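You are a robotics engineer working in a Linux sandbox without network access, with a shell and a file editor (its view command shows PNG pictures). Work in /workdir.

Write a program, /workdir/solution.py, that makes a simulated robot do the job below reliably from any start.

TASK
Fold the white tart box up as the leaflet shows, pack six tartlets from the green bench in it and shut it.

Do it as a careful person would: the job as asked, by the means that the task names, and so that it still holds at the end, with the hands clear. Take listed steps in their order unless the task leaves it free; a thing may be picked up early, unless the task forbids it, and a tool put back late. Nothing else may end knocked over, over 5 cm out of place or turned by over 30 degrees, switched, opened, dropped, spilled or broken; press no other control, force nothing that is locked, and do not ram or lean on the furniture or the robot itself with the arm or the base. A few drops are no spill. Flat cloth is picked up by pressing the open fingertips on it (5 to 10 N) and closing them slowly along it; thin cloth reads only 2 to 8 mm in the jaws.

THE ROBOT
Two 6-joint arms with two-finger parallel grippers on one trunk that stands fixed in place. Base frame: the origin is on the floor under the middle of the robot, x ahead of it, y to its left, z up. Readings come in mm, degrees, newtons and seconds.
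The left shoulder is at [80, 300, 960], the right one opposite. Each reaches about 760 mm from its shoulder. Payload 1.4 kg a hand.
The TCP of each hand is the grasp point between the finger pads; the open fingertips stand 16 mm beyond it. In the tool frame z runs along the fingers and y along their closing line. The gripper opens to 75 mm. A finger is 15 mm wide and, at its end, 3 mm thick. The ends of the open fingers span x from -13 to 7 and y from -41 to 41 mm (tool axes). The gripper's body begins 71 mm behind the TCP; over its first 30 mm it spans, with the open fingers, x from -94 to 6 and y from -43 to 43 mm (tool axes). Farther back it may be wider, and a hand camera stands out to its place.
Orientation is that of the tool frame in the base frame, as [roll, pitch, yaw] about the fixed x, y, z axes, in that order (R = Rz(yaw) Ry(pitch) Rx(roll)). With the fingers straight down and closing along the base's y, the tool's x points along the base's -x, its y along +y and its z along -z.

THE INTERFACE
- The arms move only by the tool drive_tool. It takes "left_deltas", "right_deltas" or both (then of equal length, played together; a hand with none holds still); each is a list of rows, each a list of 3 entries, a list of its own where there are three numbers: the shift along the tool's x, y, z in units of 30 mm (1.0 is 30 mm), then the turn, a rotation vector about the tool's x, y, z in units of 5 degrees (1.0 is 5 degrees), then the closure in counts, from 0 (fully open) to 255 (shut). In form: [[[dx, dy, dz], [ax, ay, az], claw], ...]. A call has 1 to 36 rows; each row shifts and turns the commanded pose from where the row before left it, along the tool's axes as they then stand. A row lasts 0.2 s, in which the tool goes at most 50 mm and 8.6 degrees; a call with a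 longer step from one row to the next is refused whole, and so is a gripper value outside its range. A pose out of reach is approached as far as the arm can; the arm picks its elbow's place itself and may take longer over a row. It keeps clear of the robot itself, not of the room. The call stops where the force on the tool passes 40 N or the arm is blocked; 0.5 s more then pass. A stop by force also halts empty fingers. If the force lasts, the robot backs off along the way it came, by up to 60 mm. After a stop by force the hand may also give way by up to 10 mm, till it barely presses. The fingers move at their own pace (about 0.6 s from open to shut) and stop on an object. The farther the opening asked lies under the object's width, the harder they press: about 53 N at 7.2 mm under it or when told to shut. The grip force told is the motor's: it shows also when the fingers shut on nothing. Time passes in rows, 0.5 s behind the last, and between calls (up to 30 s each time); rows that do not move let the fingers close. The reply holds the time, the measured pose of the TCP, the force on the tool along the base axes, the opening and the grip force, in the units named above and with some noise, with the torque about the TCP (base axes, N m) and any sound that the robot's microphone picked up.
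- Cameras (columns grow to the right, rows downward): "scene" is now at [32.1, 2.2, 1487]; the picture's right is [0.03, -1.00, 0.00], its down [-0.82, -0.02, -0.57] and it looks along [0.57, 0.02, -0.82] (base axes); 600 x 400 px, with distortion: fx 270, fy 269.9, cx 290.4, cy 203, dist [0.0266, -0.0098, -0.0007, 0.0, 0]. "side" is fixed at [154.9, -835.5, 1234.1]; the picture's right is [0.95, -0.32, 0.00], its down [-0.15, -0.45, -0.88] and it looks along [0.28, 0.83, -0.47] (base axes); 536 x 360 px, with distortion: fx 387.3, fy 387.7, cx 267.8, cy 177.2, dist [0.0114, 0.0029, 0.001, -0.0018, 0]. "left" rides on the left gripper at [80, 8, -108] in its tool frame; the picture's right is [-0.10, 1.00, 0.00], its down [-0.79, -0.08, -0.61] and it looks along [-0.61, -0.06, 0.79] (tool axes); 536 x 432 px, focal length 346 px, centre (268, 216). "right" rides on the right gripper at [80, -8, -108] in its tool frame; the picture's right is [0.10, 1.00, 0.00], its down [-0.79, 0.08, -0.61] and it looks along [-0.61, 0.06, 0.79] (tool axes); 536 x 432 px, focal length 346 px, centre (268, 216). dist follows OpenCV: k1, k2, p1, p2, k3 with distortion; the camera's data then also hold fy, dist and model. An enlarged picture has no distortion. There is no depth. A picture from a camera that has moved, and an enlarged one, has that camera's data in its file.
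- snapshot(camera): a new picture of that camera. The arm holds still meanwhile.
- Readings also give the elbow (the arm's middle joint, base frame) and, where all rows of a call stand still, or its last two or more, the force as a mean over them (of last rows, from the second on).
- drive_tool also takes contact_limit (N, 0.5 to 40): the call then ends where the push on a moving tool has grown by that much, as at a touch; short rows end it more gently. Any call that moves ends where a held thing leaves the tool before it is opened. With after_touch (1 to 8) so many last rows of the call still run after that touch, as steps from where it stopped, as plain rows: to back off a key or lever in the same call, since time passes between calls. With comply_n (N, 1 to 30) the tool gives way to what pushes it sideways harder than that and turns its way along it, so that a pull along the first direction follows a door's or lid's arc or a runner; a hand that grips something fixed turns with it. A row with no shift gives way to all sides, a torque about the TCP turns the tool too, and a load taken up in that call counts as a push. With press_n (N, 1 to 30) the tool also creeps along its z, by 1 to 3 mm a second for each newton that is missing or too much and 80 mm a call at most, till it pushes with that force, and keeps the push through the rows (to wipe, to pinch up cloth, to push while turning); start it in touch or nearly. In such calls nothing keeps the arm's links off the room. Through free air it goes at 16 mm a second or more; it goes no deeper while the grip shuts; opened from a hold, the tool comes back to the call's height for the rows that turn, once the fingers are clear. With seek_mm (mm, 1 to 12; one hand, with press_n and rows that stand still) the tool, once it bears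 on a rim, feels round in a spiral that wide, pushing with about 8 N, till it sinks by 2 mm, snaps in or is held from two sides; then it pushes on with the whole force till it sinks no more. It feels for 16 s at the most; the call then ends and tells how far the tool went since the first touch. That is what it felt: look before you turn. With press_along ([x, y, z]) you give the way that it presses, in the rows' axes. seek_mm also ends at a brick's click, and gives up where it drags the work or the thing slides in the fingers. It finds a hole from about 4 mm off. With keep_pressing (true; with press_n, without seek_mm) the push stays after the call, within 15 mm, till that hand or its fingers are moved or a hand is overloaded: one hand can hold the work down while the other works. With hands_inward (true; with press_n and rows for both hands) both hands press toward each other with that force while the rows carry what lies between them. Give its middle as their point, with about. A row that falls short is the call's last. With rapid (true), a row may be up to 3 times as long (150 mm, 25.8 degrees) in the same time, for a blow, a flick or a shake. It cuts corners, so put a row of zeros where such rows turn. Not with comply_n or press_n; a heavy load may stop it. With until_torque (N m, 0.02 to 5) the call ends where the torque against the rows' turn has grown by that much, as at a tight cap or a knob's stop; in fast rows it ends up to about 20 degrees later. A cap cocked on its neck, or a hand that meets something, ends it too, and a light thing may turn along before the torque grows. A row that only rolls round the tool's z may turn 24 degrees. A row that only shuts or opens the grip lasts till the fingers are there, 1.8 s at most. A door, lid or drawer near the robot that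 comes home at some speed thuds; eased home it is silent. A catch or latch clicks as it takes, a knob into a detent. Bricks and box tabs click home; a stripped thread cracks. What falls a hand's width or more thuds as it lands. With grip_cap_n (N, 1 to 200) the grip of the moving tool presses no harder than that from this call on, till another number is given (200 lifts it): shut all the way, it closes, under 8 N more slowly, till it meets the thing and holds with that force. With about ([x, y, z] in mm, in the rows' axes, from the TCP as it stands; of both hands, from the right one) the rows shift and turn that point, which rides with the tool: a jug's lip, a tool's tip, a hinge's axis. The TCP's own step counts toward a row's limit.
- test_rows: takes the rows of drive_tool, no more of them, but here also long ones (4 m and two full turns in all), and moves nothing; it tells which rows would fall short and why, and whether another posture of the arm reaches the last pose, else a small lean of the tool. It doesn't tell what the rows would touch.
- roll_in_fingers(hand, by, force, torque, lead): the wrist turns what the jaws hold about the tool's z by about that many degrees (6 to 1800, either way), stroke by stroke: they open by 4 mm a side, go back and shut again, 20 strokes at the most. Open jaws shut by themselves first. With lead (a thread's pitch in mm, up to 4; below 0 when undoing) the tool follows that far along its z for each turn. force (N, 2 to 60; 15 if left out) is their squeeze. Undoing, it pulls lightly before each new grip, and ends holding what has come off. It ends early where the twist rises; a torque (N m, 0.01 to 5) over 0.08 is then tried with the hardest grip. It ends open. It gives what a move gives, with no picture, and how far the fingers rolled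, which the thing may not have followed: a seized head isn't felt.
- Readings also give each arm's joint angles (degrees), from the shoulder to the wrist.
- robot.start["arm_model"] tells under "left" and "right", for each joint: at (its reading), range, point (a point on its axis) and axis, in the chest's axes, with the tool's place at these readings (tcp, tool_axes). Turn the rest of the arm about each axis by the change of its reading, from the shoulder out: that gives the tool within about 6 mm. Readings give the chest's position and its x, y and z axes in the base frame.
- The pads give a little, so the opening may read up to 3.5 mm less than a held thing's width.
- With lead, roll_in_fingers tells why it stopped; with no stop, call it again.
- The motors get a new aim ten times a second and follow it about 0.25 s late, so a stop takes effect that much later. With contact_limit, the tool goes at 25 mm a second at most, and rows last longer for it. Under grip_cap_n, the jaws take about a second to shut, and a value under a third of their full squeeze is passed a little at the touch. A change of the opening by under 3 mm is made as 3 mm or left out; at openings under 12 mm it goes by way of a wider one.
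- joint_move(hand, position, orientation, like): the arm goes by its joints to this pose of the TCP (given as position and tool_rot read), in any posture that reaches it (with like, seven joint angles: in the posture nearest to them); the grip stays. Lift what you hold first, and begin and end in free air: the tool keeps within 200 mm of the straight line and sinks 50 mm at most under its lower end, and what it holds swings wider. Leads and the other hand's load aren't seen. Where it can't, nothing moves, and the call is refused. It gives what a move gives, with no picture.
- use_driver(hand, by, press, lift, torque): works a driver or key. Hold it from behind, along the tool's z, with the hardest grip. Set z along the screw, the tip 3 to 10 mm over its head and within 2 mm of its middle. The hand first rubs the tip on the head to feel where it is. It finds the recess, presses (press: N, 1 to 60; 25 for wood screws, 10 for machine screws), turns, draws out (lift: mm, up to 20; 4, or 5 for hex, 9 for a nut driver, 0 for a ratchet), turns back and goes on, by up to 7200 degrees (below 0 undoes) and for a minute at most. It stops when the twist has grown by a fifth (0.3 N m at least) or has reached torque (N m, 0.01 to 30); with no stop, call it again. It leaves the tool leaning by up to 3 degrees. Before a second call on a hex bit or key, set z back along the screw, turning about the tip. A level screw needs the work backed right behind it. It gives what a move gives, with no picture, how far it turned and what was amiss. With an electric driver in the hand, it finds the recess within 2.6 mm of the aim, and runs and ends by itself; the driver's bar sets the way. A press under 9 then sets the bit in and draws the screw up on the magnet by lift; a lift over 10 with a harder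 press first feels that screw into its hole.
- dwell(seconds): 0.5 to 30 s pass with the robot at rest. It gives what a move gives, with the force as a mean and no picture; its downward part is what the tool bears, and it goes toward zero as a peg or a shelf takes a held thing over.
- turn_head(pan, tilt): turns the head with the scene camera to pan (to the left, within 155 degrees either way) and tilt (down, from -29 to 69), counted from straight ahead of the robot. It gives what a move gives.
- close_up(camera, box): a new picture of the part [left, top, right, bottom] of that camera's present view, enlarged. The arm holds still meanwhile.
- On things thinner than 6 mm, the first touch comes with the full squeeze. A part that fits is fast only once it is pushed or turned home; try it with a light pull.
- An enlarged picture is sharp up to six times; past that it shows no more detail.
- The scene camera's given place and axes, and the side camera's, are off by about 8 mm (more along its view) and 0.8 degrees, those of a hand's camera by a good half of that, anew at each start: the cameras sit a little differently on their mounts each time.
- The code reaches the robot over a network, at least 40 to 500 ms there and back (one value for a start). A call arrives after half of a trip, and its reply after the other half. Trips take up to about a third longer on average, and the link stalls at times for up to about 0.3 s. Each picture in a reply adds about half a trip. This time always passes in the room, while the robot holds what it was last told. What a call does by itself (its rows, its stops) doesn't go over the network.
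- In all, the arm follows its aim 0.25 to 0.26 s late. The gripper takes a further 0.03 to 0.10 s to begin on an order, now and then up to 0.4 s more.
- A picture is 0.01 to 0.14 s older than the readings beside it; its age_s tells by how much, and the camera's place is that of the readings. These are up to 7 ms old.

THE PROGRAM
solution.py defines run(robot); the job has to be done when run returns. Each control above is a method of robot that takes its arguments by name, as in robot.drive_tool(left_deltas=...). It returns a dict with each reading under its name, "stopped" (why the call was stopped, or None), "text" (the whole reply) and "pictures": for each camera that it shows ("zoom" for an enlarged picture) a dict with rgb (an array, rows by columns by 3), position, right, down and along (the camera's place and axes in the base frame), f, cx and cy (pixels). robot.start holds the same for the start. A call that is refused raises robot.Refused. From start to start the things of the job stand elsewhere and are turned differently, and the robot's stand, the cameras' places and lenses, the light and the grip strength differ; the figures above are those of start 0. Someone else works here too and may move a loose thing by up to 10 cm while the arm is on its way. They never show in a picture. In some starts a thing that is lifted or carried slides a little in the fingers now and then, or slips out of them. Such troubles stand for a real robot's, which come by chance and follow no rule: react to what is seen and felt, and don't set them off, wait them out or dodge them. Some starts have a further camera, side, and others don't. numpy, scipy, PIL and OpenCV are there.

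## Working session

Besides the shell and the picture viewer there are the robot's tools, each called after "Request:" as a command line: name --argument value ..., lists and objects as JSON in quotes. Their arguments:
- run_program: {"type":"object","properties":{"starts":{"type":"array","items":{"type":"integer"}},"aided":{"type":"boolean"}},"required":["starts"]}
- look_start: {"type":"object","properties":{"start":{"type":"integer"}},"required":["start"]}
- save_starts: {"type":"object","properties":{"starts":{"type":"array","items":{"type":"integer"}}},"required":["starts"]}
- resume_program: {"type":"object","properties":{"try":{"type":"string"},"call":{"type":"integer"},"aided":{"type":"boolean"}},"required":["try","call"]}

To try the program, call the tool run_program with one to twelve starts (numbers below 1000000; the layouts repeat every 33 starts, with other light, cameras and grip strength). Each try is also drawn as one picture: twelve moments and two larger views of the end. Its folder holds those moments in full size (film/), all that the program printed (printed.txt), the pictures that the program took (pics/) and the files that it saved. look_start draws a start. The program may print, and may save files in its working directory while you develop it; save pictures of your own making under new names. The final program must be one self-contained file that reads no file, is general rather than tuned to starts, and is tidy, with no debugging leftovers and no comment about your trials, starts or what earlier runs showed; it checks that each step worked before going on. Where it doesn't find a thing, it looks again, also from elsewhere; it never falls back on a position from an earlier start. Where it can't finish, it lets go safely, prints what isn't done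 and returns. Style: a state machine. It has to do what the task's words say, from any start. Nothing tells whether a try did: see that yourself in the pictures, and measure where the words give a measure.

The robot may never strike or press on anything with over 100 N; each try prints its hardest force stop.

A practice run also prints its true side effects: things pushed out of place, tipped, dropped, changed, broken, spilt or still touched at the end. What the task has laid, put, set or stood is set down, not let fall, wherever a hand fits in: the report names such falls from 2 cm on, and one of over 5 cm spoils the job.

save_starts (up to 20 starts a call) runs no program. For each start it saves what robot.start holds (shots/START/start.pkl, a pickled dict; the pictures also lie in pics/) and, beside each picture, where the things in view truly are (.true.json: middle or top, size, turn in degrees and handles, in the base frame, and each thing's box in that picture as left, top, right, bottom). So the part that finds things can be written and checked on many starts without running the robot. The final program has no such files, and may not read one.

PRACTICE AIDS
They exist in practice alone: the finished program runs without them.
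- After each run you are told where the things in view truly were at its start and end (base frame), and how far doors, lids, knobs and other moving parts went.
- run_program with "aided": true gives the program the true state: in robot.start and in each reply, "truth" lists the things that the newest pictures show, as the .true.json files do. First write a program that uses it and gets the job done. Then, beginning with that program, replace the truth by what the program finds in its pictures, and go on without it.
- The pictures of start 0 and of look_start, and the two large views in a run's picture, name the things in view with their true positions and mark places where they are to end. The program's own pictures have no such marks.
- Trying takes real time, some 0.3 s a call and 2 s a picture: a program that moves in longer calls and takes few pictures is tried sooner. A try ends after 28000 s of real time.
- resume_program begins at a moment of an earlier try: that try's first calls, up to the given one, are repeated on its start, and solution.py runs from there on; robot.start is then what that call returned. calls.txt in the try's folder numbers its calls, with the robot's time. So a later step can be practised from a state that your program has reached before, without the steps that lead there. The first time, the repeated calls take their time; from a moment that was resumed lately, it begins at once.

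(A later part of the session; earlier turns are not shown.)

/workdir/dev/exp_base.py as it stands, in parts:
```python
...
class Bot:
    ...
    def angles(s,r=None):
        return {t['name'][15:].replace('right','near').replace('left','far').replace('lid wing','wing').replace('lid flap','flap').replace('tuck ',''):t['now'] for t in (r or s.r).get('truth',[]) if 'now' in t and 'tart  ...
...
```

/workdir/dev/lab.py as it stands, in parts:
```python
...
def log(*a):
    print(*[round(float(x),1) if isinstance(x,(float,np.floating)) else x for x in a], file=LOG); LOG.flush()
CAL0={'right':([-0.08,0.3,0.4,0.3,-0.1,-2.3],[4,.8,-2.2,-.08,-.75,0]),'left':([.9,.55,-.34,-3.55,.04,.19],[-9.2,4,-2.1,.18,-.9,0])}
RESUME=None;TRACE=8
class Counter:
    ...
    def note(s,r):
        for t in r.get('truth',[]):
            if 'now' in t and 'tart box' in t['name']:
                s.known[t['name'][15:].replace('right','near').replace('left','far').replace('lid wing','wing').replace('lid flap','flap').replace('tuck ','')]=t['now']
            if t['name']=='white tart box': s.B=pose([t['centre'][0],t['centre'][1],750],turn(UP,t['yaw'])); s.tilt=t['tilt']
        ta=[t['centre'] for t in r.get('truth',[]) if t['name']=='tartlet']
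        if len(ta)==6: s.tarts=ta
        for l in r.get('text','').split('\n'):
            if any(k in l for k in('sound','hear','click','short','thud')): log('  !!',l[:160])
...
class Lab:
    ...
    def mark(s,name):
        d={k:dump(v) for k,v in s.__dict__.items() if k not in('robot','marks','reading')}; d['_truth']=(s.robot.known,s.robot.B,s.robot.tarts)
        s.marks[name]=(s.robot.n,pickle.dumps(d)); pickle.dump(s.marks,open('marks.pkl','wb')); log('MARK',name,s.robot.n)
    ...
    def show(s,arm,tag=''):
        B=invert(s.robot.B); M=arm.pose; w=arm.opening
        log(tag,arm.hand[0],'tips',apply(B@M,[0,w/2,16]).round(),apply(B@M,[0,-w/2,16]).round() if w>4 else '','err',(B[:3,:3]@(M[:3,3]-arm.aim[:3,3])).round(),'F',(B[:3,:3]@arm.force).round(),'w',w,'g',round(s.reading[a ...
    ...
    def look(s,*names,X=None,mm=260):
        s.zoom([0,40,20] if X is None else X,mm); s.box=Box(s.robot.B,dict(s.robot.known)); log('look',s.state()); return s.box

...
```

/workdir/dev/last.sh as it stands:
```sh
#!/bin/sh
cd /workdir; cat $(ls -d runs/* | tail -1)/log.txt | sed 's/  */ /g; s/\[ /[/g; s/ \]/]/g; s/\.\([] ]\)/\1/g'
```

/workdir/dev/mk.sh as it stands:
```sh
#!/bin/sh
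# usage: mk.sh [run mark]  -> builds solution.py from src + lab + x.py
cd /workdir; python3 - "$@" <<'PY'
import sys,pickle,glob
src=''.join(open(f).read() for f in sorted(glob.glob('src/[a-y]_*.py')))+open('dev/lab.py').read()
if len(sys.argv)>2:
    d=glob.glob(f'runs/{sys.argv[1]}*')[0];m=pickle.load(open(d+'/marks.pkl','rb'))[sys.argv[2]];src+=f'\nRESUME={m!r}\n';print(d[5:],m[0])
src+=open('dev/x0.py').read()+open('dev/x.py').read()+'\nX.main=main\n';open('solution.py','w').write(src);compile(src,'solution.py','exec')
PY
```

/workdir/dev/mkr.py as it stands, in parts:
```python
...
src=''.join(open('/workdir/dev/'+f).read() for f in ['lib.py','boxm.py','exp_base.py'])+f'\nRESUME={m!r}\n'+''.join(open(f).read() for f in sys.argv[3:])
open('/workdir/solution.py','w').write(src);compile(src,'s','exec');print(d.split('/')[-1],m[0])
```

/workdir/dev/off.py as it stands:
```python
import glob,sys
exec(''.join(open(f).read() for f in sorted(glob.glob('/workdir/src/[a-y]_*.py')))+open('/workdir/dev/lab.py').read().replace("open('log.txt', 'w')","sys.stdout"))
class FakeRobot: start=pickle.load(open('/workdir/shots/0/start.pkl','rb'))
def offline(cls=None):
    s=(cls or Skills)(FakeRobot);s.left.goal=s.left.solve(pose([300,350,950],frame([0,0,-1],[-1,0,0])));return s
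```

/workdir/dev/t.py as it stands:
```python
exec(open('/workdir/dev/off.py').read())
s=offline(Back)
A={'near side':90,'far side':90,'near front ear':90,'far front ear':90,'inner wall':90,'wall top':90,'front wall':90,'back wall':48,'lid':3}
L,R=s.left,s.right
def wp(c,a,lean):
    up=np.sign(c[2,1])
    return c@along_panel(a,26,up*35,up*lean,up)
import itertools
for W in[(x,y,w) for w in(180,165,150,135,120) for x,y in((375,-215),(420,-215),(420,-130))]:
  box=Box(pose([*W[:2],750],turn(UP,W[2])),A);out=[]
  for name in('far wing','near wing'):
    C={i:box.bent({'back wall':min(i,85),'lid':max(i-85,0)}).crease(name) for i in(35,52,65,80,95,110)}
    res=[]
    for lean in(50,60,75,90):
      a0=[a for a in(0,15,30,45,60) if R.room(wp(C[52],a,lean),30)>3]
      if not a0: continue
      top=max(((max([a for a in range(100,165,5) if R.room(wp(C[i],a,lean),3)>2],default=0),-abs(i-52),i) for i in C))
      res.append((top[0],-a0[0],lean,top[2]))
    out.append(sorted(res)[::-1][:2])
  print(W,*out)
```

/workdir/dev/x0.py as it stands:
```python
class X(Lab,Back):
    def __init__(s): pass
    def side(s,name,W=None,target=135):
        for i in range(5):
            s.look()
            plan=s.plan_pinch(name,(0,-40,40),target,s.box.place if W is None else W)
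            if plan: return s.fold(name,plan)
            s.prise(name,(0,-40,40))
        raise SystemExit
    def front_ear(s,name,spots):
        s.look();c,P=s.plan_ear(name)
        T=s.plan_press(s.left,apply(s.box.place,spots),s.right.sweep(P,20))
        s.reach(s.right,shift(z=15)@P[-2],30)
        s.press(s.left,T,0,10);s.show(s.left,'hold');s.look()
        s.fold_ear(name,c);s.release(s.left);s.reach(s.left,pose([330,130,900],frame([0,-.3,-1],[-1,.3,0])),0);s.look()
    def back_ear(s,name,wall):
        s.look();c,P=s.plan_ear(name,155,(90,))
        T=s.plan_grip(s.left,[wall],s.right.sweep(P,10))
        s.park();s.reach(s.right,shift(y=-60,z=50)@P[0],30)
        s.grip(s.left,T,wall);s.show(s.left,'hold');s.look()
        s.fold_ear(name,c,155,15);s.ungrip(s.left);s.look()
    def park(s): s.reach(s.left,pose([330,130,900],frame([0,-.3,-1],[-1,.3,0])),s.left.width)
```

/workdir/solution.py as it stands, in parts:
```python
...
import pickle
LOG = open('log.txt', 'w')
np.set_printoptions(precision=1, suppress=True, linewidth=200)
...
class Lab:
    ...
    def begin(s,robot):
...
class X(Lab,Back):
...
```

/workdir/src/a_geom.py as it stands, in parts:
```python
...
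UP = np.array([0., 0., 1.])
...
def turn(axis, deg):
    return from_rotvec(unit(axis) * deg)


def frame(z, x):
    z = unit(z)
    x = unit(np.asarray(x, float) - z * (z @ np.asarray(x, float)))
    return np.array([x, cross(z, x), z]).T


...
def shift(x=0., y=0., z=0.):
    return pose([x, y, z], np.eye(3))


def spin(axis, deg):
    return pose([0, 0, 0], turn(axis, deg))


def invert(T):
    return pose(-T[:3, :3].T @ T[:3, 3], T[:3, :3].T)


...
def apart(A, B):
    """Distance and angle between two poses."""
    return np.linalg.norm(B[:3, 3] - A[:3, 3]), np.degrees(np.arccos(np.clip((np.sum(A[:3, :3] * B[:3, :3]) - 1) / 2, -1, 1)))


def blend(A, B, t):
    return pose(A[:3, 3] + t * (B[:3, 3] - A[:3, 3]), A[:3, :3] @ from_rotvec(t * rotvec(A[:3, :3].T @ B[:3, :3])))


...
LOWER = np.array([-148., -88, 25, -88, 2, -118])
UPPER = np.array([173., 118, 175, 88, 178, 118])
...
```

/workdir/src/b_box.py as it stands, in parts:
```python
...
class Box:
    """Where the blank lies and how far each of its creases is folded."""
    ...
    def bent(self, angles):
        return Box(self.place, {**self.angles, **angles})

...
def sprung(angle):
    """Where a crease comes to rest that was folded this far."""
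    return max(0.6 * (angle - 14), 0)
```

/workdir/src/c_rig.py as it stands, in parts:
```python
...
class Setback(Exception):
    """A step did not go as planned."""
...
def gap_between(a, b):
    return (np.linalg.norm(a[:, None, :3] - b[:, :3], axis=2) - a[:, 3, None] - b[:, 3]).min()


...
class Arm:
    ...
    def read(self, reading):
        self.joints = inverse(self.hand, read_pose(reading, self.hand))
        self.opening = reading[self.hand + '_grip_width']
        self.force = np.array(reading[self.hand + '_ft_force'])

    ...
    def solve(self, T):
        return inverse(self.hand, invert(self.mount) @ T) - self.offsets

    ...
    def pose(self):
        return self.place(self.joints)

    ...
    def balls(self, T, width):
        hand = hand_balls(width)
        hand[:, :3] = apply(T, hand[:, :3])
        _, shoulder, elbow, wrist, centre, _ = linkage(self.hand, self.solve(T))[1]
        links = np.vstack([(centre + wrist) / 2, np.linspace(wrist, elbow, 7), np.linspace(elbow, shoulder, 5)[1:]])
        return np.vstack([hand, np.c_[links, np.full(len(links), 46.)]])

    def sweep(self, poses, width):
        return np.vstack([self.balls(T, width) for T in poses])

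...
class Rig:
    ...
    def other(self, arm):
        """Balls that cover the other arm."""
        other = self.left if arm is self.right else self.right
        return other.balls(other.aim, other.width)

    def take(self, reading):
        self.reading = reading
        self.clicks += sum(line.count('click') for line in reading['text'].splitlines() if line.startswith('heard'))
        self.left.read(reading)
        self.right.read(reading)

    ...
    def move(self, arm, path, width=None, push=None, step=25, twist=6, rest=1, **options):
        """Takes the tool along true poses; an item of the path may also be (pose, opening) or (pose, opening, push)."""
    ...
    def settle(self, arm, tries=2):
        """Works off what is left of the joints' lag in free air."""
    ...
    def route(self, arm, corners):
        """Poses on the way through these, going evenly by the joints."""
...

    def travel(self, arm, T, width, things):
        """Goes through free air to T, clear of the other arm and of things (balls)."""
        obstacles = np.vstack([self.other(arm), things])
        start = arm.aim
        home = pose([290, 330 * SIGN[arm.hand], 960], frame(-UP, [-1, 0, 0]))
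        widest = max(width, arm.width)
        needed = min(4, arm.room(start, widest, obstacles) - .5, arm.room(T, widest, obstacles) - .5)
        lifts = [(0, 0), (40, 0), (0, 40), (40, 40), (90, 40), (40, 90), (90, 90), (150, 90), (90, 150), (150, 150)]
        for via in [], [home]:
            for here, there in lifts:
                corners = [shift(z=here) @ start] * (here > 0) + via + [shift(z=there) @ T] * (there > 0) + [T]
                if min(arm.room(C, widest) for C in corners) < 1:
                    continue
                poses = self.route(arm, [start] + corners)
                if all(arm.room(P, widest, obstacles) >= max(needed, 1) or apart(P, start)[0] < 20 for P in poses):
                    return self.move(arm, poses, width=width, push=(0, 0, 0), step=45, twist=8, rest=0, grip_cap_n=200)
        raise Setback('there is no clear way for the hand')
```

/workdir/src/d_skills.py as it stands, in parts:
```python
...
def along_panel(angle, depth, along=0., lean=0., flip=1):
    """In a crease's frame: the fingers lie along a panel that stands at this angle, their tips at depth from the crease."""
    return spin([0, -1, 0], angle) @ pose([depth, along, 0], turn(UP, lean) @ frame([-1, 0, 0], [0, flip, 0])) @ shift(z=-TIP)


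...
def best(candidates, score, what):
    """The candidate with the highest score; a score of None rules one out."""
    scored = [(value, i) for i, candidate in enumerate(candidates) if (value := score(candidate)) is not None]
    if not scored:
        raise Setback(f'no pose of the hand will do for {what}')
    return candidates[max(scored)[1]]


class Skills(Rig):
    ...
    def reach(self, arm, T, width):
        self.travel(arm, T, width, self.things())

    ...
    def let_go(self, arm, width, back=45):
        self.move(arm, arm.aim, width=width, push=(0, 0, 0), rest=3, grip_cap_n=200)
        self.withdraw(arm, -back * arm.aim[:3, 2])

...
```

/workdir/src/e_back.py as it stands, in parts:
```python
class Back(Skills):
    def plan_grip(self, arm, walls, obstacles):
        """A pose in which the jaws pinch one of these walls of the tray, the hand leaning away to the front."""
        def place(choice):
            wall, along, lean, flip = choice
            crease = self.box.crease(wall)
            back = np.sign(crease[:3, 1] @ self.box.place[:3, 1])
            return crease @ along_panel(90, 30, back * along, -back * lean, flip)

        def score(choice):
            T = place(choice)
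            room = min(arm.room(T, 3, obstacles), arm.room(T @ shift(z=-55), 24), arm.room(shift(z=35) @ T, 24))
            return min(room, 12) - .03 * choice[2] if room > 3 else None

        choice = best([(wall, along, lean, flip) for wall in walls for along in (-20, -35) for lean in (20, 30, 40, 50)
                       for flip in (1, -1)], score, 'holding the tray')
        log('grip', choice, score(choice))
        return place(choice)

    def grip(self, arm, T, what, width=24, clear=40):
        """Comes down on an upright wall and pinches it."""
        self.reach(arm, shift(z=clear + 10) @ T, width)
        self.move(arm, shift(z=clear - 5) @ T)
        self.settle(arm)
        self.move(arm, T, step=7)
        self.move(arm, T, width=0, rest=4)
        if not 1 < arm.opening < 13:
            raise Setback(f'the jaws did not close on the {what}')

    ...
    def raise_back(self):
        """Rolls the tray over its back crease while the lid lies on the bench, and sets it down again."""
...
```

```bash
cd /workdir; cat >> src/e_back.py <<'E'

    def plan_lid_fold(self, box, name, target, obstacles=None):
        """Poses in which the right hand pinches a wing from its upper end or the flap from its edge, and turns it to target."""
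        arm, start = self.right, box.angles[name]

        def place(choice, angle, part):
            _, tilt, (along, lean, flip) = choice
            crease = box.bent({'back wall': box.angles['back wall'] + tilt * part}).crease(name)
            if name == 'flap':
                return crease @ along_panel(angle, 22, along, lean, flip)
            up = 1 if name == 'near wing' else -1
            return crease @ along_panel(angle, 29, up * along, up * lean, up)

        def poses(choice, count):
            first = start + choice[0]
            return [place(choice, first + t * (target - first), t) for t in np.linspace(0, 1, count)]

        def score(choice):
            path = poses(choice, 7)
            room = min(arm.room(T, 20, obstacles) for T in path + [path[0] @ shift(z=-50), place(choice, sprung(target), 0) @ shift(z=-45)])
            return min(room, 10) - .15 * choice[0] - .06 * abs(choice[1]) - .02 * abs(choice[2][0]) if room > 3 else None

        if name == 'flap':
            choices = [(ahead, tilt, (along, lean, flip)) for ahead in (0, 15, 30) for tilt in (0, -15, -30) for along in (0, -40, 40)
                       for lean in (0, -25, 25) for flip in (1, -1)]
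        else:
            choices = [(ahead, tilt, (38, lean, 1)) for ahead in (0, 15, 30) for tilt in (0, 15, 30) for lean in (72, 62, 82)]
        choice = best(choices, score, 'folding the ' + name)
        log(name, choice, score(choice))
        return choice, poses(choice, 20), lambda angle, part: place(choice, angle, part)

    def fold_on_lid(self, name, target, dwell):
        arm, start = self.right, self.box.angles[name]
        choice, path, place = self.plan_lid_fold(self.box, name, target, self.other(arm))
        entry = pose(place(start + choice[0] / 3, 0)[:3, 3], path[0][:3, :3])
        width = 30 + .7 * choice[0]
        self.reach(arm, entry @ shift(z=-50), width)
        self.move(arm, entry @ shift(z=-32))
        self.settle(arm)
        self.move(arm, entry, step=6); self.show(arm, 'in')
        self.move(arm, (path[0], 0), step=3, rest=3); self.show(arm, 'shut')
        if not 1 < arm.opening < 8:
            raise Setback(f'the jaws did not close on the {name}')
        self.move(arm, path, twist=8); self.show(arm, 'top'); self.look()
        if dwell:
            self.take(self.robot.dwell(seconds=dwell))
        rest = sprung(target) * (1.1 if dwell else 1)
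        self.move(arm, [place(target + t * (rest - target), 1 - t) for t in np.linspace(0, 1, 10)], twist=8)
        self.let_go(arm, 30, 45)

    def carry_tray(self, arm, target):
        """Sets the tray that the arm holds down at target."""
        start, grip = self.box.place, invert(self.box.place) @ arm.aim
        self.move(arm, [shift(z=3) @ blend(start, target, t) @ grip for t in np.linspace(0, 1, 10)] + [target @ grip], step=15, twist=4)
        self.box = Box(target, self.box.angles)
E
python3 - <<'E'
p='/workdir/src/e_back.py';t=open(p).read()
t=t.replace("def plan_grip(self, arm, walls, obstacles):","def plan_grip(self, arm, walls, obstacles, places=()):")
t=t.replace("            return min(room, 12) - .03 * choice[2] if","            room = min([room] + [arm.room(P @ invert(self.box.place) @ T, 3, balls) for P, balls in places])\n            return min(room, 12) - .03 * choice[2] if")
open(p,'w').write(t)
E
cat > dev/x.py <<'E'
def main(s):
    s.watch=('near wing','far wing','back wall','lid','flap');s.dec=0
    L,R=s.left,s.right
    s.raise_back();s.look();s.mark('back')
    W2=pose([390,-200,750],turn(UP,128));W=pose([380,-200,750],turn(UP,180))
    b2=Box(W2,s.box.angles);b1=Box(W,s.box.angles)
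    sw=np.vstack([R.sweep(s.plan_lid_fold(b2,n,155)[1][::3],20) for n in('near wing','far wing')])
    sf=R.sweep(s.plan_lid_fold(b1,'flap',120)[1][::3],20)
    s.reach(R,pose([400,-420,1010],frame([0,0,-1],[-1,0,0])),30)
    T=s.plan_grip(L,['near side'],s.other(L),[(W2,sw),(W,sf)])
    s.grip(L,T,'');s.look();s.carry_tray(L,W2);s.look();s.mark('turned')
    for n in('far wing','near wing'):
        s.fold_on_lid(n,155,30);s.look()
    s.reach(R,pose([400,-420,1050],frame([0,0,-1],[-1,0,0])),30)
    s.mark('wings')
    s.carry_tray(L,W);s.look()
    s.fold_on_lid('flap',120,0);s.look();s.mark('flap')
E
dev/mk.sh 069 ears
```

```text
069_start0 242
```

Request:
resume_program --try "069_start0" --call 242 --aided true

```text
start 0: the program ran to its end; ended at 554 s after 15 calls; force stops 0; side effects: none; picture: runs/072_start0/film.png
truly, at the start (base frame, mm): white tart box middle [441.0, -94.0, 751.0], turned 165.0 degrees; tartlet middle [388.0, 171.0, 760.0], turned -89.0 degrees; white tart box inside top [441.0, -96.0, 753.0], turned 165.0 degrees; tartlet middle [389.0, 295.0, 760.0], turned -41.0 degrees; tartlet middle [580.0, 150.0, 760.0], turned 87.0 degrees; tartlet middle [463.0, 152.0, 760.0], turned -25.0 degrees; tartlet middle [619.0, 256.0, 760.0], turned 123.0 degrees; tartlet middle [482.0, 294.0, 760.0], turned 22.0 degrees; white tart box right side middle [317.0, -60.0, 751.0], turned to 0.0 degrees (shut 90.0, open 0.0); white tart box right back ear middle [290.0, -160.0, 751.0], turned to 0.0 degrees (shut 90.0, open 0.0); white tart box right front ear middle [345.0, 41.0, 751.0], turned to -0.0 degrees (shut 90.0, open 0.0); white tart box back wall middle [414.0, -194.0, 751.0], turned to -0.0 degrees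 (shut 90.0, open 0.0); white tart box right lid wing middle [273.0, -261.0, 751.0], turned to 0.0 degrees (shut 90.0, open 0.0); white tart box front wall middle [468.0, 6.0, 751.0], turned to -0.0 degrees (shut 90.0, open 0.0); white tart box wall top middle [476.0, 33.0, 751.0], turned to -0.0 degrees (shut 90.0, open 0.0); white tart box inner wall middle [483.0, 59.0, 751.0], turned to -0.0 degrees (shut 90.0, open 0.0)
truly, at the end (base frame, mm): white tart box middle [367.0, -211.0, 751.0], turned -179.0 degrees; tartlet middle [388.0, 171.0, 760.0], turned -89.0 degrees; white tart box inside top [367.0, -213.0, 753.0], turned -179.0 degrees; tartlet middle [389.0, 295.0, 760.0], turned -41.0 degrees; tartlet middle [580.0, 150.0, 760.0], turned 87.0 degrees; tartlet middle [463.0, 152.0, 760.0], turned -25.0 degrees; tartlet middle [619.0, 256.0, 760.0], turned 123.0 degrees; tartlet middle [482.0, 294.0, 760.0], turned 22.0 degrees; white tart box left side middle [471.0, -209.0, 776.0], turned to 91.2 degrees (shut 90.0, open 0.0); white tart box left front ear middle [440.0, -134.0, 775.0], turned to 89.6 degrees (shut 90.0, open 0.0); white tart box left back ear middle [444.0, -286.0, 775.0], turned to 89.6 degrees (shut 90.0, open 0.0); white tart box wall top middle [366.0, -135.0, 801.0], turned to 79.6 degrees (shut 90.0, open 0.0); white tart box inner wall middle [366.0, -139.0, 778.0], turned to 99.4 degrees (shut 90.0, open 0.0); white tart box front wall middle [366.0, -132.0, 776.0], turned to 89.5 degrees (shut 90.0, open 0.0); white tart box back wall middle [369.0, -309.0, 767.0], turned to 39.1 degrees (shut 90.0, open 0.0); white tart box left lid wing middle [488.0, -386.0, 831.0], turned to 0.4 degrees (shut 90.0, open 0.0)
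truly, parts that move: white tart box right side turns from 90 (shut) to 0 (open) degrees: 0 at the start, 0 to 90.4 on the way, 90.4 at the end; white tart box right back ear turns from 90 (shut) to 0 (open) degrees: 0 at the start, 0 to 89.6 on the way, 89.6 at the end; white tart box right front ear turns from 90 (shut) to 0 (open) degrees: -0 at the start, -0 to -0 on the way, -0 at the end; white tart box back wall turns from 90 (shut) to 0 (open) degrees: -0 at the start, -0.3 to 89 on the way, 39.1 at the end; white tart box right lid wing turns from 90 (shut) to 0 (open) degrees: 0 at the start, 0 to 0 on the way, 0 at the end; white tart box front wall turns from 90 (shut) to 0 (open) degrees: -0 at the start, -0 to 89.6 on the way, 89.5 at the end; white tart box wall top turns from 90 (shut) to 0 (open) degrees: -0 at the start, -0 to 79.7 on the way, 79.6 at the end; white tart box inner wall turns from 90 (shut) to 0 (open) degrees: -0 at the start, -0 to 99.4 on the way, 99.4 at the end
```

```bash
cd /workdir; dev/last.sh
```

```text
back (120, 'far side', 30, -1) 6.6
 ~moved [1 20] drive_tool ['raise_back:912']
45 r tips [-105 19 82] err [-3 16 9] F [-8 -2 3] w 2.2 g 53 box[366 -190] y179 t40 bw=38
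look box[366 -190] y179 t40 bw=38
 ~moved [1 24] drive_tool ['raise_back:913']
90 r tips [-103 34 83] err [-2 2 6] F [7 -3 2] w 2.2 g 53 box[367 -166] y180 t89 bw=89
look box[367 -166] y180 t89 bw=89
 ~moved [3 -44] drive_tool ['raise_back:915']
0 r tips [-102 -2 36] err [-4 -3 7] F [11 7 3] w 2.2 g 54 box[370 -210] y180 t0 bw=39
look box[367 -211] y181 t0 bw=39
MARK back 257
FAILED Setback('no pose of the hand will do for folding the near wing') ['main:1068', 'plan_lid_fold:944', 'best:534']
```

```bash
cd /workdir; sed -i "s/'back wall':48,'lid':3/'back wall':39,'lid':0/; s/(35,52,65,80,95,110)/(20,39,52,65,80,95)/; s/C\[52\]/C[39]/; s/abs(i-52)/abs(i-39)/; s/in(180,165,150,135,120) for x,y in((375,-215),(420,-215),(420,-130))/in(145,135,125,115) for x,y in((390,-215),(420,-215),(390,-150),(420,-150),(450,-200))/; s/for lean in(50,60,75,90)/for lean in(60,72,85)/" dev/t.py; python3 dev/t.py
```

```text
(390, -215, 145) [(160, -30, 72, 95), (160, -60, 60, 80)] [(160, -60, 72, 39), (160, -60, 60, 39)]
(420, -215, 145) [(160, -45, 72, 95), (160, -60, 60, 95)] [(160, -45, 60, 39), (160, -60, 72, 39)]
(390, -150, 145) [(160, 0, 85, 80), (160, 0, 72, 80)] [(160, -45, 60, 39), (160, -60, 72, 39)]
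(420, -150, 145) [(160, 0, 85, 80), (160, 0, 72, 80)] [(160, -45, 60, 39), (160, -60, 72, 39)]
(450, -200, 145) [(160, 0, 85, 95), (160, -45, 72, 95)] [(160, -45, 72, 39), (160, -45, 60, 39)]
(390, -215, 135) [(160, 0, 85, 80), (160, 0, 72, 80)] [(160, -45, 60, 39), (160, -60, 72, 39)]
(420, -215, 135) [(160, 0, 85, 80), (160, 0, 72, 80)] [(160, -45, 60, 39), (160, -60, 72, 39)]
(390, -150, 135) [(160, 0, 85, 65), (160, 0, 72, 52)] [(160, -45, 60, 39), (160, -60, 72, 39)]
(420, -150, 135) [(160, 0, 85, 65), (160, 0, 72, 52)] [(160, -45, 60, 39), (160, -60, 72, 39)]
(450, -200, 135) [(160, 0, 85, 80), (160, 0, 72, 65)] [(160, -45, 60, 39), (160, -60, 72, 39)]
(390, -215, 125) [(160, 0, 85, 65), (160, 0, 72, 52)] [(160, -45, 60, 52), (160, -60, 72, 52)]
(420, -215, 125) [(160, 0, 85, 65), (160, 0, 72, 52)] [(160, -45, 60, 39), (160, -60, 72, 39)]
(390, -150, 125) [(160, 0, 85, 52), (160, 0, 72, 52)] [(160, -45, 60, 52), (160, -60, 72, 52)]
(420, -150, 125) [(160, 0, 85, 39), (160, 0, 72, 52)] [(160, -45, 60, 39), (160, -60, 72, 39)]
(450, -200, 125) [(160, 0, 85, 65), (160, 0, 72, 39)] [(160, -45, 60, 39), (160, -60, 72, 39)]
(390, -215, 115) [(160, 0, 85, 52), (160, 0, 72, 52)] [(160, -45, 60, 52), (160, -60, 72, 52)]
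(420, -215, 115) [(160, 0, 85, 52), (160, 0, 72, 52)] [(160, -45, 60, 39), (160, -60, 72, 52)]
(390, -150, 115) [(160, 0, 72, 52), (160, 0, 60, 52)] [(160, -45, 60, 52), (160, -60, 72, 52)]
(420, -150, 115) [(160, 0, 85, 52), (160, 0, 72, 52)] [(160, -45, 60, 39), (160, -60, 72, 52)]
(450, -200, 115) [(160, 0, 85, 39), (160, 0, 72, 52)] [(160, -45, 60, 39), (160, -60, 72, 39)]
```

```bash
cd /workdir; cat > dev/t.py <<'E'
exec(open('/workdir/dev/off.py').read())
s=offline(Back)
A={'near side':90,'far side':90,'near front ear':90,'far front ear':90,'inner wall':90,'wall top':90,'front wall':90,'back wall':39,'lid':0}
L,R=s.left,s.right
def wp(c,a,lean,up): return c@along_panel(a,29,up*38,up*lean,up)
for pitch in(0,15,30):
 for W in[(x,y,w) for w in(150,135,120) for x,y in((390,-215),(420,-150),(420,-80))]:
  box=Box(pose([*W[:2],750],turn(UP,W[2]))@shift(y=-80)@spin([1,0,0],pitch)@shift(y=80),{**A,'back wall':39+pitch/8});out=[]
  for name,up in(('far wing',-1),('near wing',1)):
    C={i:box.bent({'back wall':box.angles['back wall']+i}).crease(name) for i in(-15,0,15,30)}
    res=[]
    for lean in(62,72,82):
      a0=[a for a in(0,15,30,45,60) if min(R.room(wp(C[0],a,lean,up)@shift(z=z),30) for z in(0,-50))>3]
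      if not a0: continue
      top=max(((max([a for a in range(100,165,5) if R.room(wp(C[i],a,lean,up),3)>2],default=0),-abs(i),i) for i in C))
      res.append((top[0],-a0[0],lean,top[2]))
    out.append(sorted(res)[::-1][:2])
  print(pitch,W,*out)
E
python3 dev/t.py
```

```text
0 (390, -215, 150) [(135, -60, 82, 30)] []
0 (420, -150, 150) [(155, -60, 72, 30), (150, 0, 82, 30)] [(160, -45, 72, 0), (160, -45, 62, 0)]
0 (420, -80, 150) [(160, 0, 82, 30), (160, -30, 72, 15)] [(160, -45, 72, 0), (160, -45, 62, 0)]
0 (390, -215, 135) [(160, -45, 72, 30), (160, -60, 62, 30)] [(160, -60, 72, 0), (160, -60, 62, 0)]
0 (420, -150, 135) [(160, 0, 82, 30), (160, 0, 72, 15)] [(160, -45, 72, 0), (160, -45, 62, 0)]
0 (420, -80, 135) [(160, 0, 82, 0), (160, 0, 72, 0)] [(160, -45, 72, 0), (160, -45, 62, 0)]
0 (390, -215, 120) [(160, 0, 82, 15), (160, 0, 72, 15)] [(160, -45, 72, 15), (160, -45, 62, 15)]
0 (420, -150, 120) [(160, 0, 82, 15), (160, 0, 72, 15)] [(160, -45, 72, 15), (160, -45, 62, 0)]
0 (420, -80, 120) [(160, 0, 82, 15), (160, 0, 72, 0)] [(160, -45, 72, 15), (160, -45, 62, 0)]
15 (390, -215, 150) [] [(160, -30, 72, 0), (160, -45, 62, 0)]
15 (420, -150, 150) [(160, -60, 82, 30)] [(160, 0, 72, 0), (160, 0, 62, 0)]
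15 (420, -80, 150) [(160, 0, 82, 15)] [(160, 0, 82, 0), (160, 0, 72, 0)]
15 (390, -215, 135) [(160, 0, 82, 30)] [(160, -15, 82, 0), (160, -30, 72, 0)]
15 (420, -150, 135) [(160, 0, 82, 0), (160, -60, 72, 0)] [(160, 0, 82, 0), (160, 0, 72, 0)]
15 (420, -80, 135) [(160, 0, 82, 0), (160, 0, 72, 0)] [(160, 0, 82, 0), (160, 0, 72, 0)]
15 (390, -215, 120) [(160, 0, 82, 0), (160, 0, 72, 0)] [(160, 0, 82, 0), (160, 0, 72, 0)]
15 (420, -150, 120) [(160, 0, 82, 0), (160, 0, 72, 0)] [(160, 0, 82, 0), (160, 0, 72, 0)]
15 (420, -80, 120) [(160, 0, 82, 0), (160, 0, 72, 0)] [(160, 0, 82, 0), (160, 0, 72, 0)]
30 (390, -215, 150) [] [(160, -30, 82, 0)]
30 (420, -150, 150) [] [(160, 0, 82, 0), (160, 0, 72, 0)]
30 (420, -80, 150) [] [(160, 0, 82, 0), (160, 0, 72, 0)]
30 (390, -215, 135) [] [(160, 0, 82, 0), (160, 0, 72, 0)]
30 (420, -150, 135) [] [(160, 0, 82, 0), (160, 0, 72, 0)]
30 (420, -80, 135) [] [(160, 0, 82, 0), (160, 0, 72, 0)]
30 (390, -215, 120) [] [(160, 0, 82, 0), (160, 0, 72, 0)]
30 (420, -150, 120) [(160, 0, 82, 0)] [(160, 0, 82, 0), (160, 0, 72, 0)]
30 (420, -80, 120) [(160, 0, 82, 0)] [(160, 0, 82, 0)]
```

```bash
cd /workdir; cat > dev/x.py <<'E'
def main(s):
    s.watch=('near wing','far wing','back wall','lid','flap');s.dec=0
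    L,R=s.left,s.right
    PITCH=shift(y=-80)@spin([1,0,0],15)@shift(y=80)
    W2=pose([420,-160,750],turn(UP,125))@PITCH;W=pose([380,-200,750],turn(UP,180))
    b2=Box(W2,s.box.angles);b1=Box(W,s.box.angles)
    sw=np.vstack([R.sweep(s.plan_lid_fold(b2,n,155)[1][::3],20) for n in('near wing','far wing')])
    sf=R.sweep(s.plan_lid_fold(b1,'flap',120)[1][::3],20)
    s.reach(R,pose([400,-420,1010],frame([0,0,-1],[-1,0,0])),30)
    T=s.plan_grip(L,['near side'],s.other(L),[(W2,sw),(W,sf)])
    s.grip(L,T,'');s.look();s.carry_tray(L,W2);s.look();s.mark('turned')
    for n in('far wing','near wing'):
        s.fold_on_lid(n,155,30);s.look()
    s.reach(R,pose([400,-420,1050],frame([0,0,-1],[-1,0,0])),30)
    s.mark('wings')
    s.carry_tray(L,W);s.look()
    s.fold_on_lid('flap',120,0);s.look();s.mark('flap')
E
python3 - <<'E'
p='/workdir/dev/lab.py';t=open(p).read()
t=t.replace("s.B=pose([t['centre'][0],t['centre'][1],750],turn(UP,t['yaw'])); s.tilt=t['tilt']","s.B=pose([t['centre'][0],t['centre'][1],750],turn(UP,t['yaw'])) if t['tilt']<6 else pose(t['centre'],turn(UP,t['yaw'])@turn([1,0,0],t['tilt']*PITCHED))@shift(z=-1.4); s.tilt=t['tilt']")
t=t.replace("RESUME=None;","RESUME=None;PITCHED=1;")
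open(p,'w').write(t)
E
cat > dev/t.py <<'E'
exec(open('/workdir/dev/off.py').read())
s=offline(Back)
A={'near side':90,'far side':90,'near front ear':90,'far front ear':90,'inner wall':90,'wall top':90,'front wall':90,'back wall':39,'lid':0}
L,R=s.left,s.right
s.box=Box(pose([367,-211,750],turn(UP,180)),A)
PITCH=shift(y=-80)@spin([1,0,0],15)@shift(y=80)
W2=pose([420,-160,750],turn(UP,125))@PITCH;W=pose([380,-200,750],turn(UP,180))
b2=Box(W2,s.box.angles);b1=Box(W,s.box.angles)
sw=np.vstack([R.sweep(s.plan_lid_fold(b2,n,155)[1][::3],20) for n in('near wing','far wing')])
sf=R.sweep(s.plan_lid_fold(b1,'flap',120)[1][::3],20)
R.goal=R.solve(pose([400,-420,1010],frame([0,0,-1],[-1,0,0])))
T=s.plan_grip(L,['near side'],s.other(L),[(W2,sw),(W,sf)])
E
python3 dev/t.py && dev/mk.sh 072 back
```

```text
near wing (0, 0, (38, 82, 1)) 9.2
far wing (0, 0, (38, 82, 1)) 9.2
flap (15, 0, (0, -25, -1)) 7.8
grip ('near side', -35, 20, -1) 2.5
072_start0 257
```

Request:
resume_program --try "072_start0" --call 257 --aided true

```text
start 0: the program ran to its end; ended at 554 s after 0 calls; force stops 0; side effects: none; picture: runs/073_start0/film.png
truly, at the start (base frame, mm): white tart box middle [441.0, -94.0, 751.0], turned 165.0 degrees; tartlet middle [388.0, 171.0, 760.0], turned -89.0 degrees; white tart box inside top [441.0, -96.0, 753.0], turned 165.0 degrees; tartlet middle [389.0, 295.0, 760.0], turned -41.0 degrees; tartlet middle [580.0, 150.0, 760.0], turned 87.0 degrees; tartlet middle [463.0, 152.0, 760.0], turned -25.0 degrees; tartlet middle [619.0, 256.0, 760.0], turned 123.0 degrees; tartlet middle [482.0, 294.0, 760.0], turned 22.0 degrees; white tart box right side middle [317.0, -60.0, 751.0], turned to 0.0 degrees (shut 90.0, open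 0.0); white tart box right back ear middle [290.0, -160.0, 751.0], turned to 0.0 degrees (shut 90.0, open 0.0); white tart box right front ear middle [345.0, 41.0, 751.0], turned to -0.0 degrees (shut 90.0, open 0.0); white tart box back wall middle [414.0, -194.0, 751.0], turned to -0.0 degrees (shut 90.0, open 0.0); white tart box right lid wing middle [273.0, -261.0, 751.0], turned to 0.0 degrees (shut 90.0, open 0.0); white tart box front wall middle [468.0, 6.0, 751.0], turned to -0.0 degrees (shut 90.0, open 0.0); white tart box wall top middle [476.0, 33.0, 751.0], turned to -0.0 degrees (shut 90.0, open 0.0); white tart box inner wall middle [483.0, 59.0, 751.0], turned to -0.0 degrees (shut 90.0, open 0.0)
truly, at the end (base frame, mm): white tart box middle [367.0, -211.0, 751.0], turned -179.0 degrees; tartlet middle [388.0, 171.0, 760.0], turned -89.0 degrees; white tart box inside top [367.0, -213.0, 753.0], turned -179.0 degrees; tartlet middle [389.0, 295.0, 760.0], turned -41.0 degrees; tartlet middle [580.0, 150.0, 760.0], turned 87.0 degrees; tartlet middle [463.0, 152.0, 760.0], turned -25.0 degrees; tartlet middle [619.0, 256.0, 760.0], turned 123.0 degrees; tartlet middle [482.0, 294.0, 760.0], turned 22.0 degrees; white tart box left side middle [471.0, -209.0, 776.0], turned to 91.2 degrees (shut 90.0, open 0.0); white tart box left front ear middle [440.0, -134.0, 775.0], turned to 89.6 degrees (shut 90.0, open 0.0); white tart box left back ear middle [444.0, -286.0, 775.0], turned to 89.6 degrees (shut 90.0, open 0.0); white tart box wall top middle [366.0, -135.0, 801.0], turned to 79.6 degrees (shut 90.0, open 0.0); white tart box inner wall middle [366.0, -139.0, 778.0], turned to 99.4 degrees (shut 90.0, open 0.0); white tart box front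 wall middle [366.0, -132.0, 776.0], turned to 89.5 degrees (shut 90.0, open 0.0); white tart box back wall middle [369.0, -309.0, 767.0], turned to 39.1 degrees (shut 90.0, open 0.0); white tart box left lid wing middle [488.0, -386.0, 831.0], turned to 0.4 degrees (shut 90.0, open 0.0)
truly, parts that move: white tart box right side turns from 90 (shut) to 0 (open) degrees: 0 at the start, 0 to 90.4 on the way, 90.4 at the end; white tart box right back ear turns from 90 (shut) to 0 (open) degrees: 0 at the start, 0 to 89.6 on the way, 89.6 at the end; white tart box right front ear turns from 90 (shut) to 0 (open) degrees: -0 at the start, -0 to -0 on the way, -0 at the end; white tart box back wall turns from 90 (shut) to 0 (open) degrees: -0 at the start, -0.3 to 89 on the way, 39.1 at the end; white tart box right lid wing turns from 90 (shut) to 0 (open) degrees: 0 at the start, 0 to 0 on the way, 0 at the end; white tart box front wall turns from 90 (shut) to 0 (open) degrees: -0 at the start, -0 to 89.6 on the way, 89.5 at the end; white tart box wall top turns from 90 (shut) to 0 (open) degrees: -0 at the start, -0 to 79.7 on the way, 79.6 at the end; white tart box inner wall turns from 90 (shut) to 0 (open) degrees: -0 at the start, -0 to 99.4 on the way, 99.4 at the end
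```

```bash
cd /workdir; dev/last.sh
```

```text
near wing (0, 0, (38, 82, 1)) 9.2
far wing (0, 0, (38, 82, 1)) 9.2
flap (15, 0, (0, -25, -1)) 7.8
FAILED Setback('there is no clear way for the hand') ['main:1070', 'reach:552', 'travel:495']
```

```bash
cd /workdir; python3 - <<'E'
p='/workdir/src/c_rig.py';t=open(p).read()
i=t.index("    def travel(")
t=t[:i]+'''    def detours(self, arm, start, goal):
        """Corners of ways from start to goal: straight, over the top, then ever more roundabout."""
        for here, there in (0, 0), (40, 0), (0, 40), (40, 40), (90, 40), (40, 90), (90, 90), (150, 150):
            yield [shift(z=here) @ start] * (here > 0) + [shift(z=there) @ goal] * (there > 0) + [goal]
        dice = np.random.default_rng(0)
        for spread in np.linspace(.3, 1.5, 300):
            first, last = (shift(*dice.normal(0, 25 * spread, 2), dice.uniform(0, 90)) @ T @ shift(z=-dice.uniform(0, 50))
                           for T in (start, goal))
            middle = (arm.solve(start) + arm.solve(goal)) / 2 + dice.normal([0, -12, 0, 0, 0, 0], spread * np.array([20, 12, 15, 25, 25, 25]))
            yield [first, arm.place(np.clip(middle, LOWER + 5, UPPER - 5)), last, goal]

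    def travel(self, arm, T, width, things):
        """Goes through free air to T, clear of the other arm and of things (balls)."""
        other, start, widest = self.other(arm), arm.aim, max(width, arm.width)
        ends = [(E, arm.room(E, widest, other), gap_between(arm.balls(E, widest), things)) for E in (start, T)]

        def clear(P):
            slack = [(room + apart(P, E)[0] / 20 - 1, gap + apart(P, E)[0] / 8 - 4) for E, room, gap in ends]
            room, gap = np.min(slack + [(4, 10)], axis=0)
            return arm.room(P, widest, other) >= max(room, .6) and gap_between(arm.balls(P, widest), things) >= gap

        for corners in self.detours(arm, start, T):
            if all(clear(C) for C in corners):
                poses = self.route(arm, [start] + corners)
                if all(clear(P) for P in poses):
                    return self.move(arm, poses, width=width, push=(0, 0, 0), step=45, twist=8, rest=0, grip_cap_n=200)
        raise Setback('there is no clear way for the hand')


'''
open(p,'w').write(t)
E
dev/mk.sh 072 back
```

```text
072_start0 257
```

Request:
resume_program --try "072_start0" --call 257 --aided true

```text
start 0: the program ran to its end; ended at 554 s after 0 calls; force stops 0; side effects: none; picture: runs/074_start0/film.png
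truly, at the start (base frame, mm): white tart box middle [441.0, -94.0, 751.0], turned 165.0 degrees; tartlet middle [388.0, 171.0, 760.0], turned -89.0 degrees; white tart box inside top [441.0, -96.0, 753.0], turned 165.0 degrees; tartlet middle [389.0, 295.0, 760.0], turned -41.0 degrees; tartlet middle [580.0, 150.0, 760.0], turned 87.0 degrees; tartlet middle [463.0, 152.0, 760.0], turned -25.0 degrees; tartlet middle [619.0, 256.0, 760.0], turned 123.0 degrees; tartlet middle [482.0, 294.0, 760.0], turned 22.0 degrees; white tart box right side middle [317.0, -60.0, 751.0], turned to 0.0 degrees (shut 90.0, open 0.0); white tart box right back ear middle [290.0, -160.0, 751.0], turned to 0.0 degrees (shut 90.0, open 0.0); white tart box right front ear middle [345.0, 41.0, 751.0], turned to -0.0 degrees (shut 90.0, open 0.0); white tart box back wall middle [414.0, -194.0, 751.0], turned to -0.0 degrees (shut 90.0, open 0.0); white tart box right lid wing middle [273.0, -261.0, 751.0], turned to 0.0 degrees (shut 90.0, open 0.0); white tart box front wall middle [468.0, 6.0, 751.0], turned to -0.0 degrees (shut 90.0, open 0.0); white tart box wall top middle [476.0, 33.0, 751.0], turned to -0.0 degrees (shut 90.0, open 0.0); white tart box inner wall middle [483.0, 59.0, 751.0], turned to -0.0 degrees (shut 90.0, open 0.0)
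truly, at the end (base frame, mm): white tart box middle [367.0, -211.0, 751.0], turned -179.0 degrees; tartlet middle [388.0, 171.0, 760.0], turned -89.0 degrees; white tart box inside top [367.0, -213.0, 753.0], turned -179.0 degrees; tartlet middle [389.0, 295.0, 760.0], turned -41.0 degrees; tartlet middle [580.0, 150.0, 760.0], turned 87.0 degrees; tartlet middle [463.0, 152.0, 760.0], turned -25.0 degrees; tartlet middle [619.0, 256.0, 760.0], turned 123.0 degrees; tartlet middle [482.0, 294.0, 760.0], turned 22.0 degrees; white tart box left side middle [471.0, -209.0, 776.0], turned to 91.2 degrees (shut 90.0, open 0.0); white tart box left front ear middle [440.0, -134.0, 775.0], turned to 89.6 degrees (shut 90.0, open 0.0); white tart box left back ear middle [444.0, -286.0, 775.0], turned to 89.6 degrees (shut 90.0, open 0.0); white tart box wall top middle [366.0, -135.0, 801.0], turned to 79.6 degrees (shut 90.0, open 0.0); white tart box inner wall middle [366.0, -139.0, 778.0], turned to 99.4 degrees (shut 90.0, open 0.0); white tart box front wall middle [366.0, -132.0, 776.0], turned to 89.5 degrees (shut 90.0, open 0.0); white tart box back wall middle [369.0, -309.0, 767.0], turned to 39.1 degrees (shut 90.0, open 0.0); white tart box left lid wing middle [488.0, -386.0, 831.0], turned to 0.4 degrees (shut 90.0, open 0.0)
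truly, parts that move: white tart box right side turns from 90 (shut) to 0 (open) degrees: 0 at the start, 0 to 0 on the way, 0 at the end; white tart box right back ear turns from 90 (shut) to 0 (open) degrees: 0 at the start, 0 to 0 on the way, 0 at the end; white tart box right front ear turns from 90 (shut) to 0 (open) degrees: -0 at the start, -0 to -0 on the way, -0 at the end; white tart box back wall turns from 90 (shut) to 0 (open) degrees: -0 at the start, -0 to 39.1 on the way, 39.1 at the end; white tart box right lid wing turns from 90 (shut) to 0 (open) degrees: 0 at the start, 0 to 0 on the way, 0 at the end; white tart box front wall turns from 90 (shut) to 0 (open) degrees: -0 at the start, -0 to 89.5 on the way, 89.5 at the end; white tart box wall top turns from 90 (shut) to 0 (open) degrees: -0 at the start, -0 to 79.6 on the way, 79.6 at the end; white tart box inner wall turns from 90 (shut) to 0 (open) degrees: -0 at the start, -0 to 99.4 on the way, 99.4 at the end
```

```bash
cd /workdir; dev/last.sh
```

```text
near wing (0, 0, (38, 82, 1)) 9.2
far wing (0, 0, (38, 82, 1)) 9.2
flap (15, 0, (0, -25, -1)) 7.8
FAILED Setback('there is no clear way for the hand') ['main:1080', 'reach:562', 'travel:505']
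```

```bash
cd /workdir; cat > dev/dry.py <<'E'
# dry run of solution.py (built with a mark): no physics, arms go where they are told
import sys,traceback
src=open('/workdir/solution.py').read().replace("open('log.txt', 'w')","sys.stdout")
exec(src)
class Fake:
    Refused=Exception
    start={'text':'','left_gripper_force':0,'right_gripper_force':0}
    def __getattr__(s,k): return lambda **kw:{'text':''}
def send(s,arm,commands,**k): arm.joints=arm.goal.copy(); arm.opening=max(arm.width,2.2)
X.send=send;X.take=lambda s,r:None;X.mark=lambda s,n:log('mark',n);X.show=lambda *a:None
X.look=lambda s,*a,**k:s.box
s=X();s.begin(Fake())
s.main()
E
sed -i 's/pose(\[400,-420,1010\],frame(\[0,0,-1\],\[-1,0,0\]))/pose([420,-380,960],frame([.3,0,-1],[-1,0,0]))/; s/pose(\[400,-420,1050\],frame(\[0,0,-1\],\[-1,0,0\]))/pose([420,-480,1000],frame([.5,-.2,-1],[-1,0,0]))/' dev/x.py; dev/mk.sh 072 back; time python3 dev/dry.py 2>&1 | tail -20
```

```text
072_start0 257
near wing (0, 0, (38, 82, 1)) 9.2
far wing (0, 0, (38, 82, 1)) 9.2
flap (15, 0, (0, -25, -1)) 7.8
Traceback (most recent call last):
  File "/workdir/dev/dry.py", line 13, in <module>
    s.main()
    ~~~~~~^^
  File "<string>", line 1081, in main
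  File "<string>", line 885, in plan_grip
  File "<string>", line 544, in best
Setback: no pose of the hand will do for holding the tray
real	0m2.138s
user	0m1.583s
sys	0m0.125s
```

```bash
cd /workdir; cat > dev/t.py <<'E'
exec(open('/workdir/dev/off.py').read())
s=offline(Back)
A={'near side':90,'far side':90,'near front ear':90,'far front ear':90,'inner wall':90,'wall top':90,'front wall':90,'back wall':39,'lid':0}
L,R=s.left,s.right
s.box=Box(pose([367,-211,750],turn(UP,180)),A)
PITCH=shift(y=-80)@spin([1,0,0],15)@shift(y=80)
W2=pose([420,-160,750],turn(UP,125))@PITCH
b2=Box(W2,s.box.angles)
sws=[R.sweep(s.plan_lid_fold(b2,n,155)[1][::3],20) for n in('near wing','far wing')]
F=[]
for w in((380,-200,180),(400,-200,195),(400,-160,210)):
    W=pose([*w[:2],750],turn(UP,w[2]));F.append((W,R.sweep(s.plan_lid_fold(Box(W,A),'flap',120)[1][::3],20)))
for wall in('near side','front wall'):
  for along in((-35,) if wall=='near side' else(-50,0,50)):
    for lean in((0,20,35,50) if wall=='near side' else (-30,0,30)):
      for flip in(1,-1):
        c=s.box.crease(wall);back=np.sign(c[:3,1]@s.box.place[:3,1]) or 1
        T=c@along_panel(90,30,back*along,-back*lean,flip);g=invert(s.box.place)@T
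        if L.room(T,3)>0: print(wall,along,lean,flip,round(L.room(T,3)),'W2',round(L.room(W2@g,3)),[round(L.room(W2@g,3,b)) for b in sws],'F',[(round(L.room(W@g,3)),round(L.room(W@g,3,b))) for W,b in F])
E
python3 dev/t.py
```

```text
near wing (0, 0, (38, 82, 1)) 9.2
far wing (0, 0, (38, 82, 1)) 9.2
flap (15, 0, (0, -25, -1)) 7.8
flap (30, 0, (0, -25, -1)) 5.5Traceback (most recent call last):
  File "/workdir/dev/t.py", line 12, in <module>
    W=pose([*w[:2],750],turn(UP,w[2]));F.append((W,R.sweep(s.plan_lid_fold(Box(W,A),'flap',120)[1][::3],20)))
                                                           ~~~~~~~~~~~~~~~^^^^^^^^^^^^^^^^^^^^^
  File "<string>", line 954, in plan_lid_fold
  File "<string>", line 544, in best
Setback: no pose of the hand will do for folding the flap
```

```bash
cd /workdir; sed -i 's/((380,-200,180),(400,-200,195),(400,-160,210))/((380,-200,180),(420,-160,180),(420,-160,165))/' dev/t.py; python3 dev/t.py
```

```text
near wing (0, 0, (38, 82, 1)) 9.2
far wing (0, 0, (38, 82, 1)) 9.2
flap (15, 0, (0, -25, -1)) 7.8
flap (15, 0, (0, -25, -1)) 7.8
flap (0, 0, (0, -25, -1)) 10.0
near side -35 20 -1 32 W2 5 [5, 5] F [(39, 3), (49, 3), (47, 4)]
near side -35 35 -1 32 W2 -36 [-36, -36] F [(32, 9), (32, 9), (32, 10)]
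near side -35 50 -1 13 W2 -67 [-67, -67] F [(13, 13), (13, 13), (13, 13)]
front wall -50 -30 1 25 W2 -62 [-62, -62] F [(27, 17), (32, 17), (26, 15)]
front wall 0 -30 1 28 W2 11 [11, 11] F [(34, 16), (38, 16), (38, 16)]
front wall 0 -30 -1 3 W2 -52 [-52, -52] F [(0, 0), (-7, -7), (-27, -27)]
front wall 50 -30 1 3 W2 33 [33, 33] F [(9, 9), (29, 19), (38, 20)]
front wall 50 -30 -1 9 W2 -50 [-50, -50] F [(7, 7), (-1, -1), (-23, -23)]
front wall 50 0 1 3 W2 -99 [-99, -99] F [(5, 5), (11, 11), (-30, -30)]
front wall 50 0 -1 2 W2 -43 [-43, -43] F [(0, 0), (-7, -7), (-26, -26)]
```

```bash
cd /workdir; python3 - <<'E'
p='/workdir/src/e_back.py';t=open(p).read()
i=t.index("    def plan_grip");j=t.index("    def grip(")
t=t[:i]+'''    def plan_grip(self, arm, walls, places):
        """A pose in which the jaws pinch one of these walls and can hold the tray at places: (place, balls to keep clear of)."""
        def place(choice):
            wall, *grip = choice
            return self.box.crease(wall) @ along_panel(90, 30, *grip)

        def score(choice):
            T = place(choice)
            rooms = [arm.room(T, 24, self.other(arm)), arm.room(shift(z=45) @ T, 24)]
            rooms += [arm.room(P @ invert(self.box.place) @ T, 3, balls) for P, balls in places]
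            return min(*rooms, 12) - .03 * abs(choice[2]) - .01 * abs(choice[1]) if min(rooms) > 3 else None

        choice = best([(wall, along, lean, flip) for wall in walls for along in (-35, -18, 0, 18, 35) for lean in (-50, -40, -30, -20, 20, 30, 40, 50)
                       for flip in (1, -1)], score, 'holding the tray')
        log('grip', choice, score(choice))
        return place(choice)

'''+t[j:]
open(p,'w').write(t)
E
sed -i "s/T=s.plan_grip(L,\['near side'\],s.other(L),/T=s.plan_grip(L,['front wall'],/; s/W=pose(\[380,-200,750\],turn(UP,180))/W=pose([410,-170,750],turn(UP,168))/" dev/x.py
sed -i "s/T=s.plan_grip(s.left,\[wall\],s.right.sweep(P,10))/T=s.plan_grip(s.left,[wall],[(s.box.place,s.right.sweep(P,10))])/" dev/x0.py
dev/mk.sh 072 back; time python3 dev/dry.py 2>&1 | tail -20
```

```text
072_start0 257
near wing (0, 0, (38, 82, 1)) 9.2
far wing (0, 0, (38, 82, 1)) 9.2
flap (0, 0, (0, -25, -1)) 10.0
grip ('front wall', 18, 30, 1) 10.9
mark turned
far wing (0, 0, (38, 82, 1)) 9.2
near wing (0, 0, (38, 82, 1)) 9.2
mark wings
flap (0, 0, (0, -25, -1)) 10.0
mark flap
real	0m3.383s
user	0m3.307s
sys	0m0.112s
```

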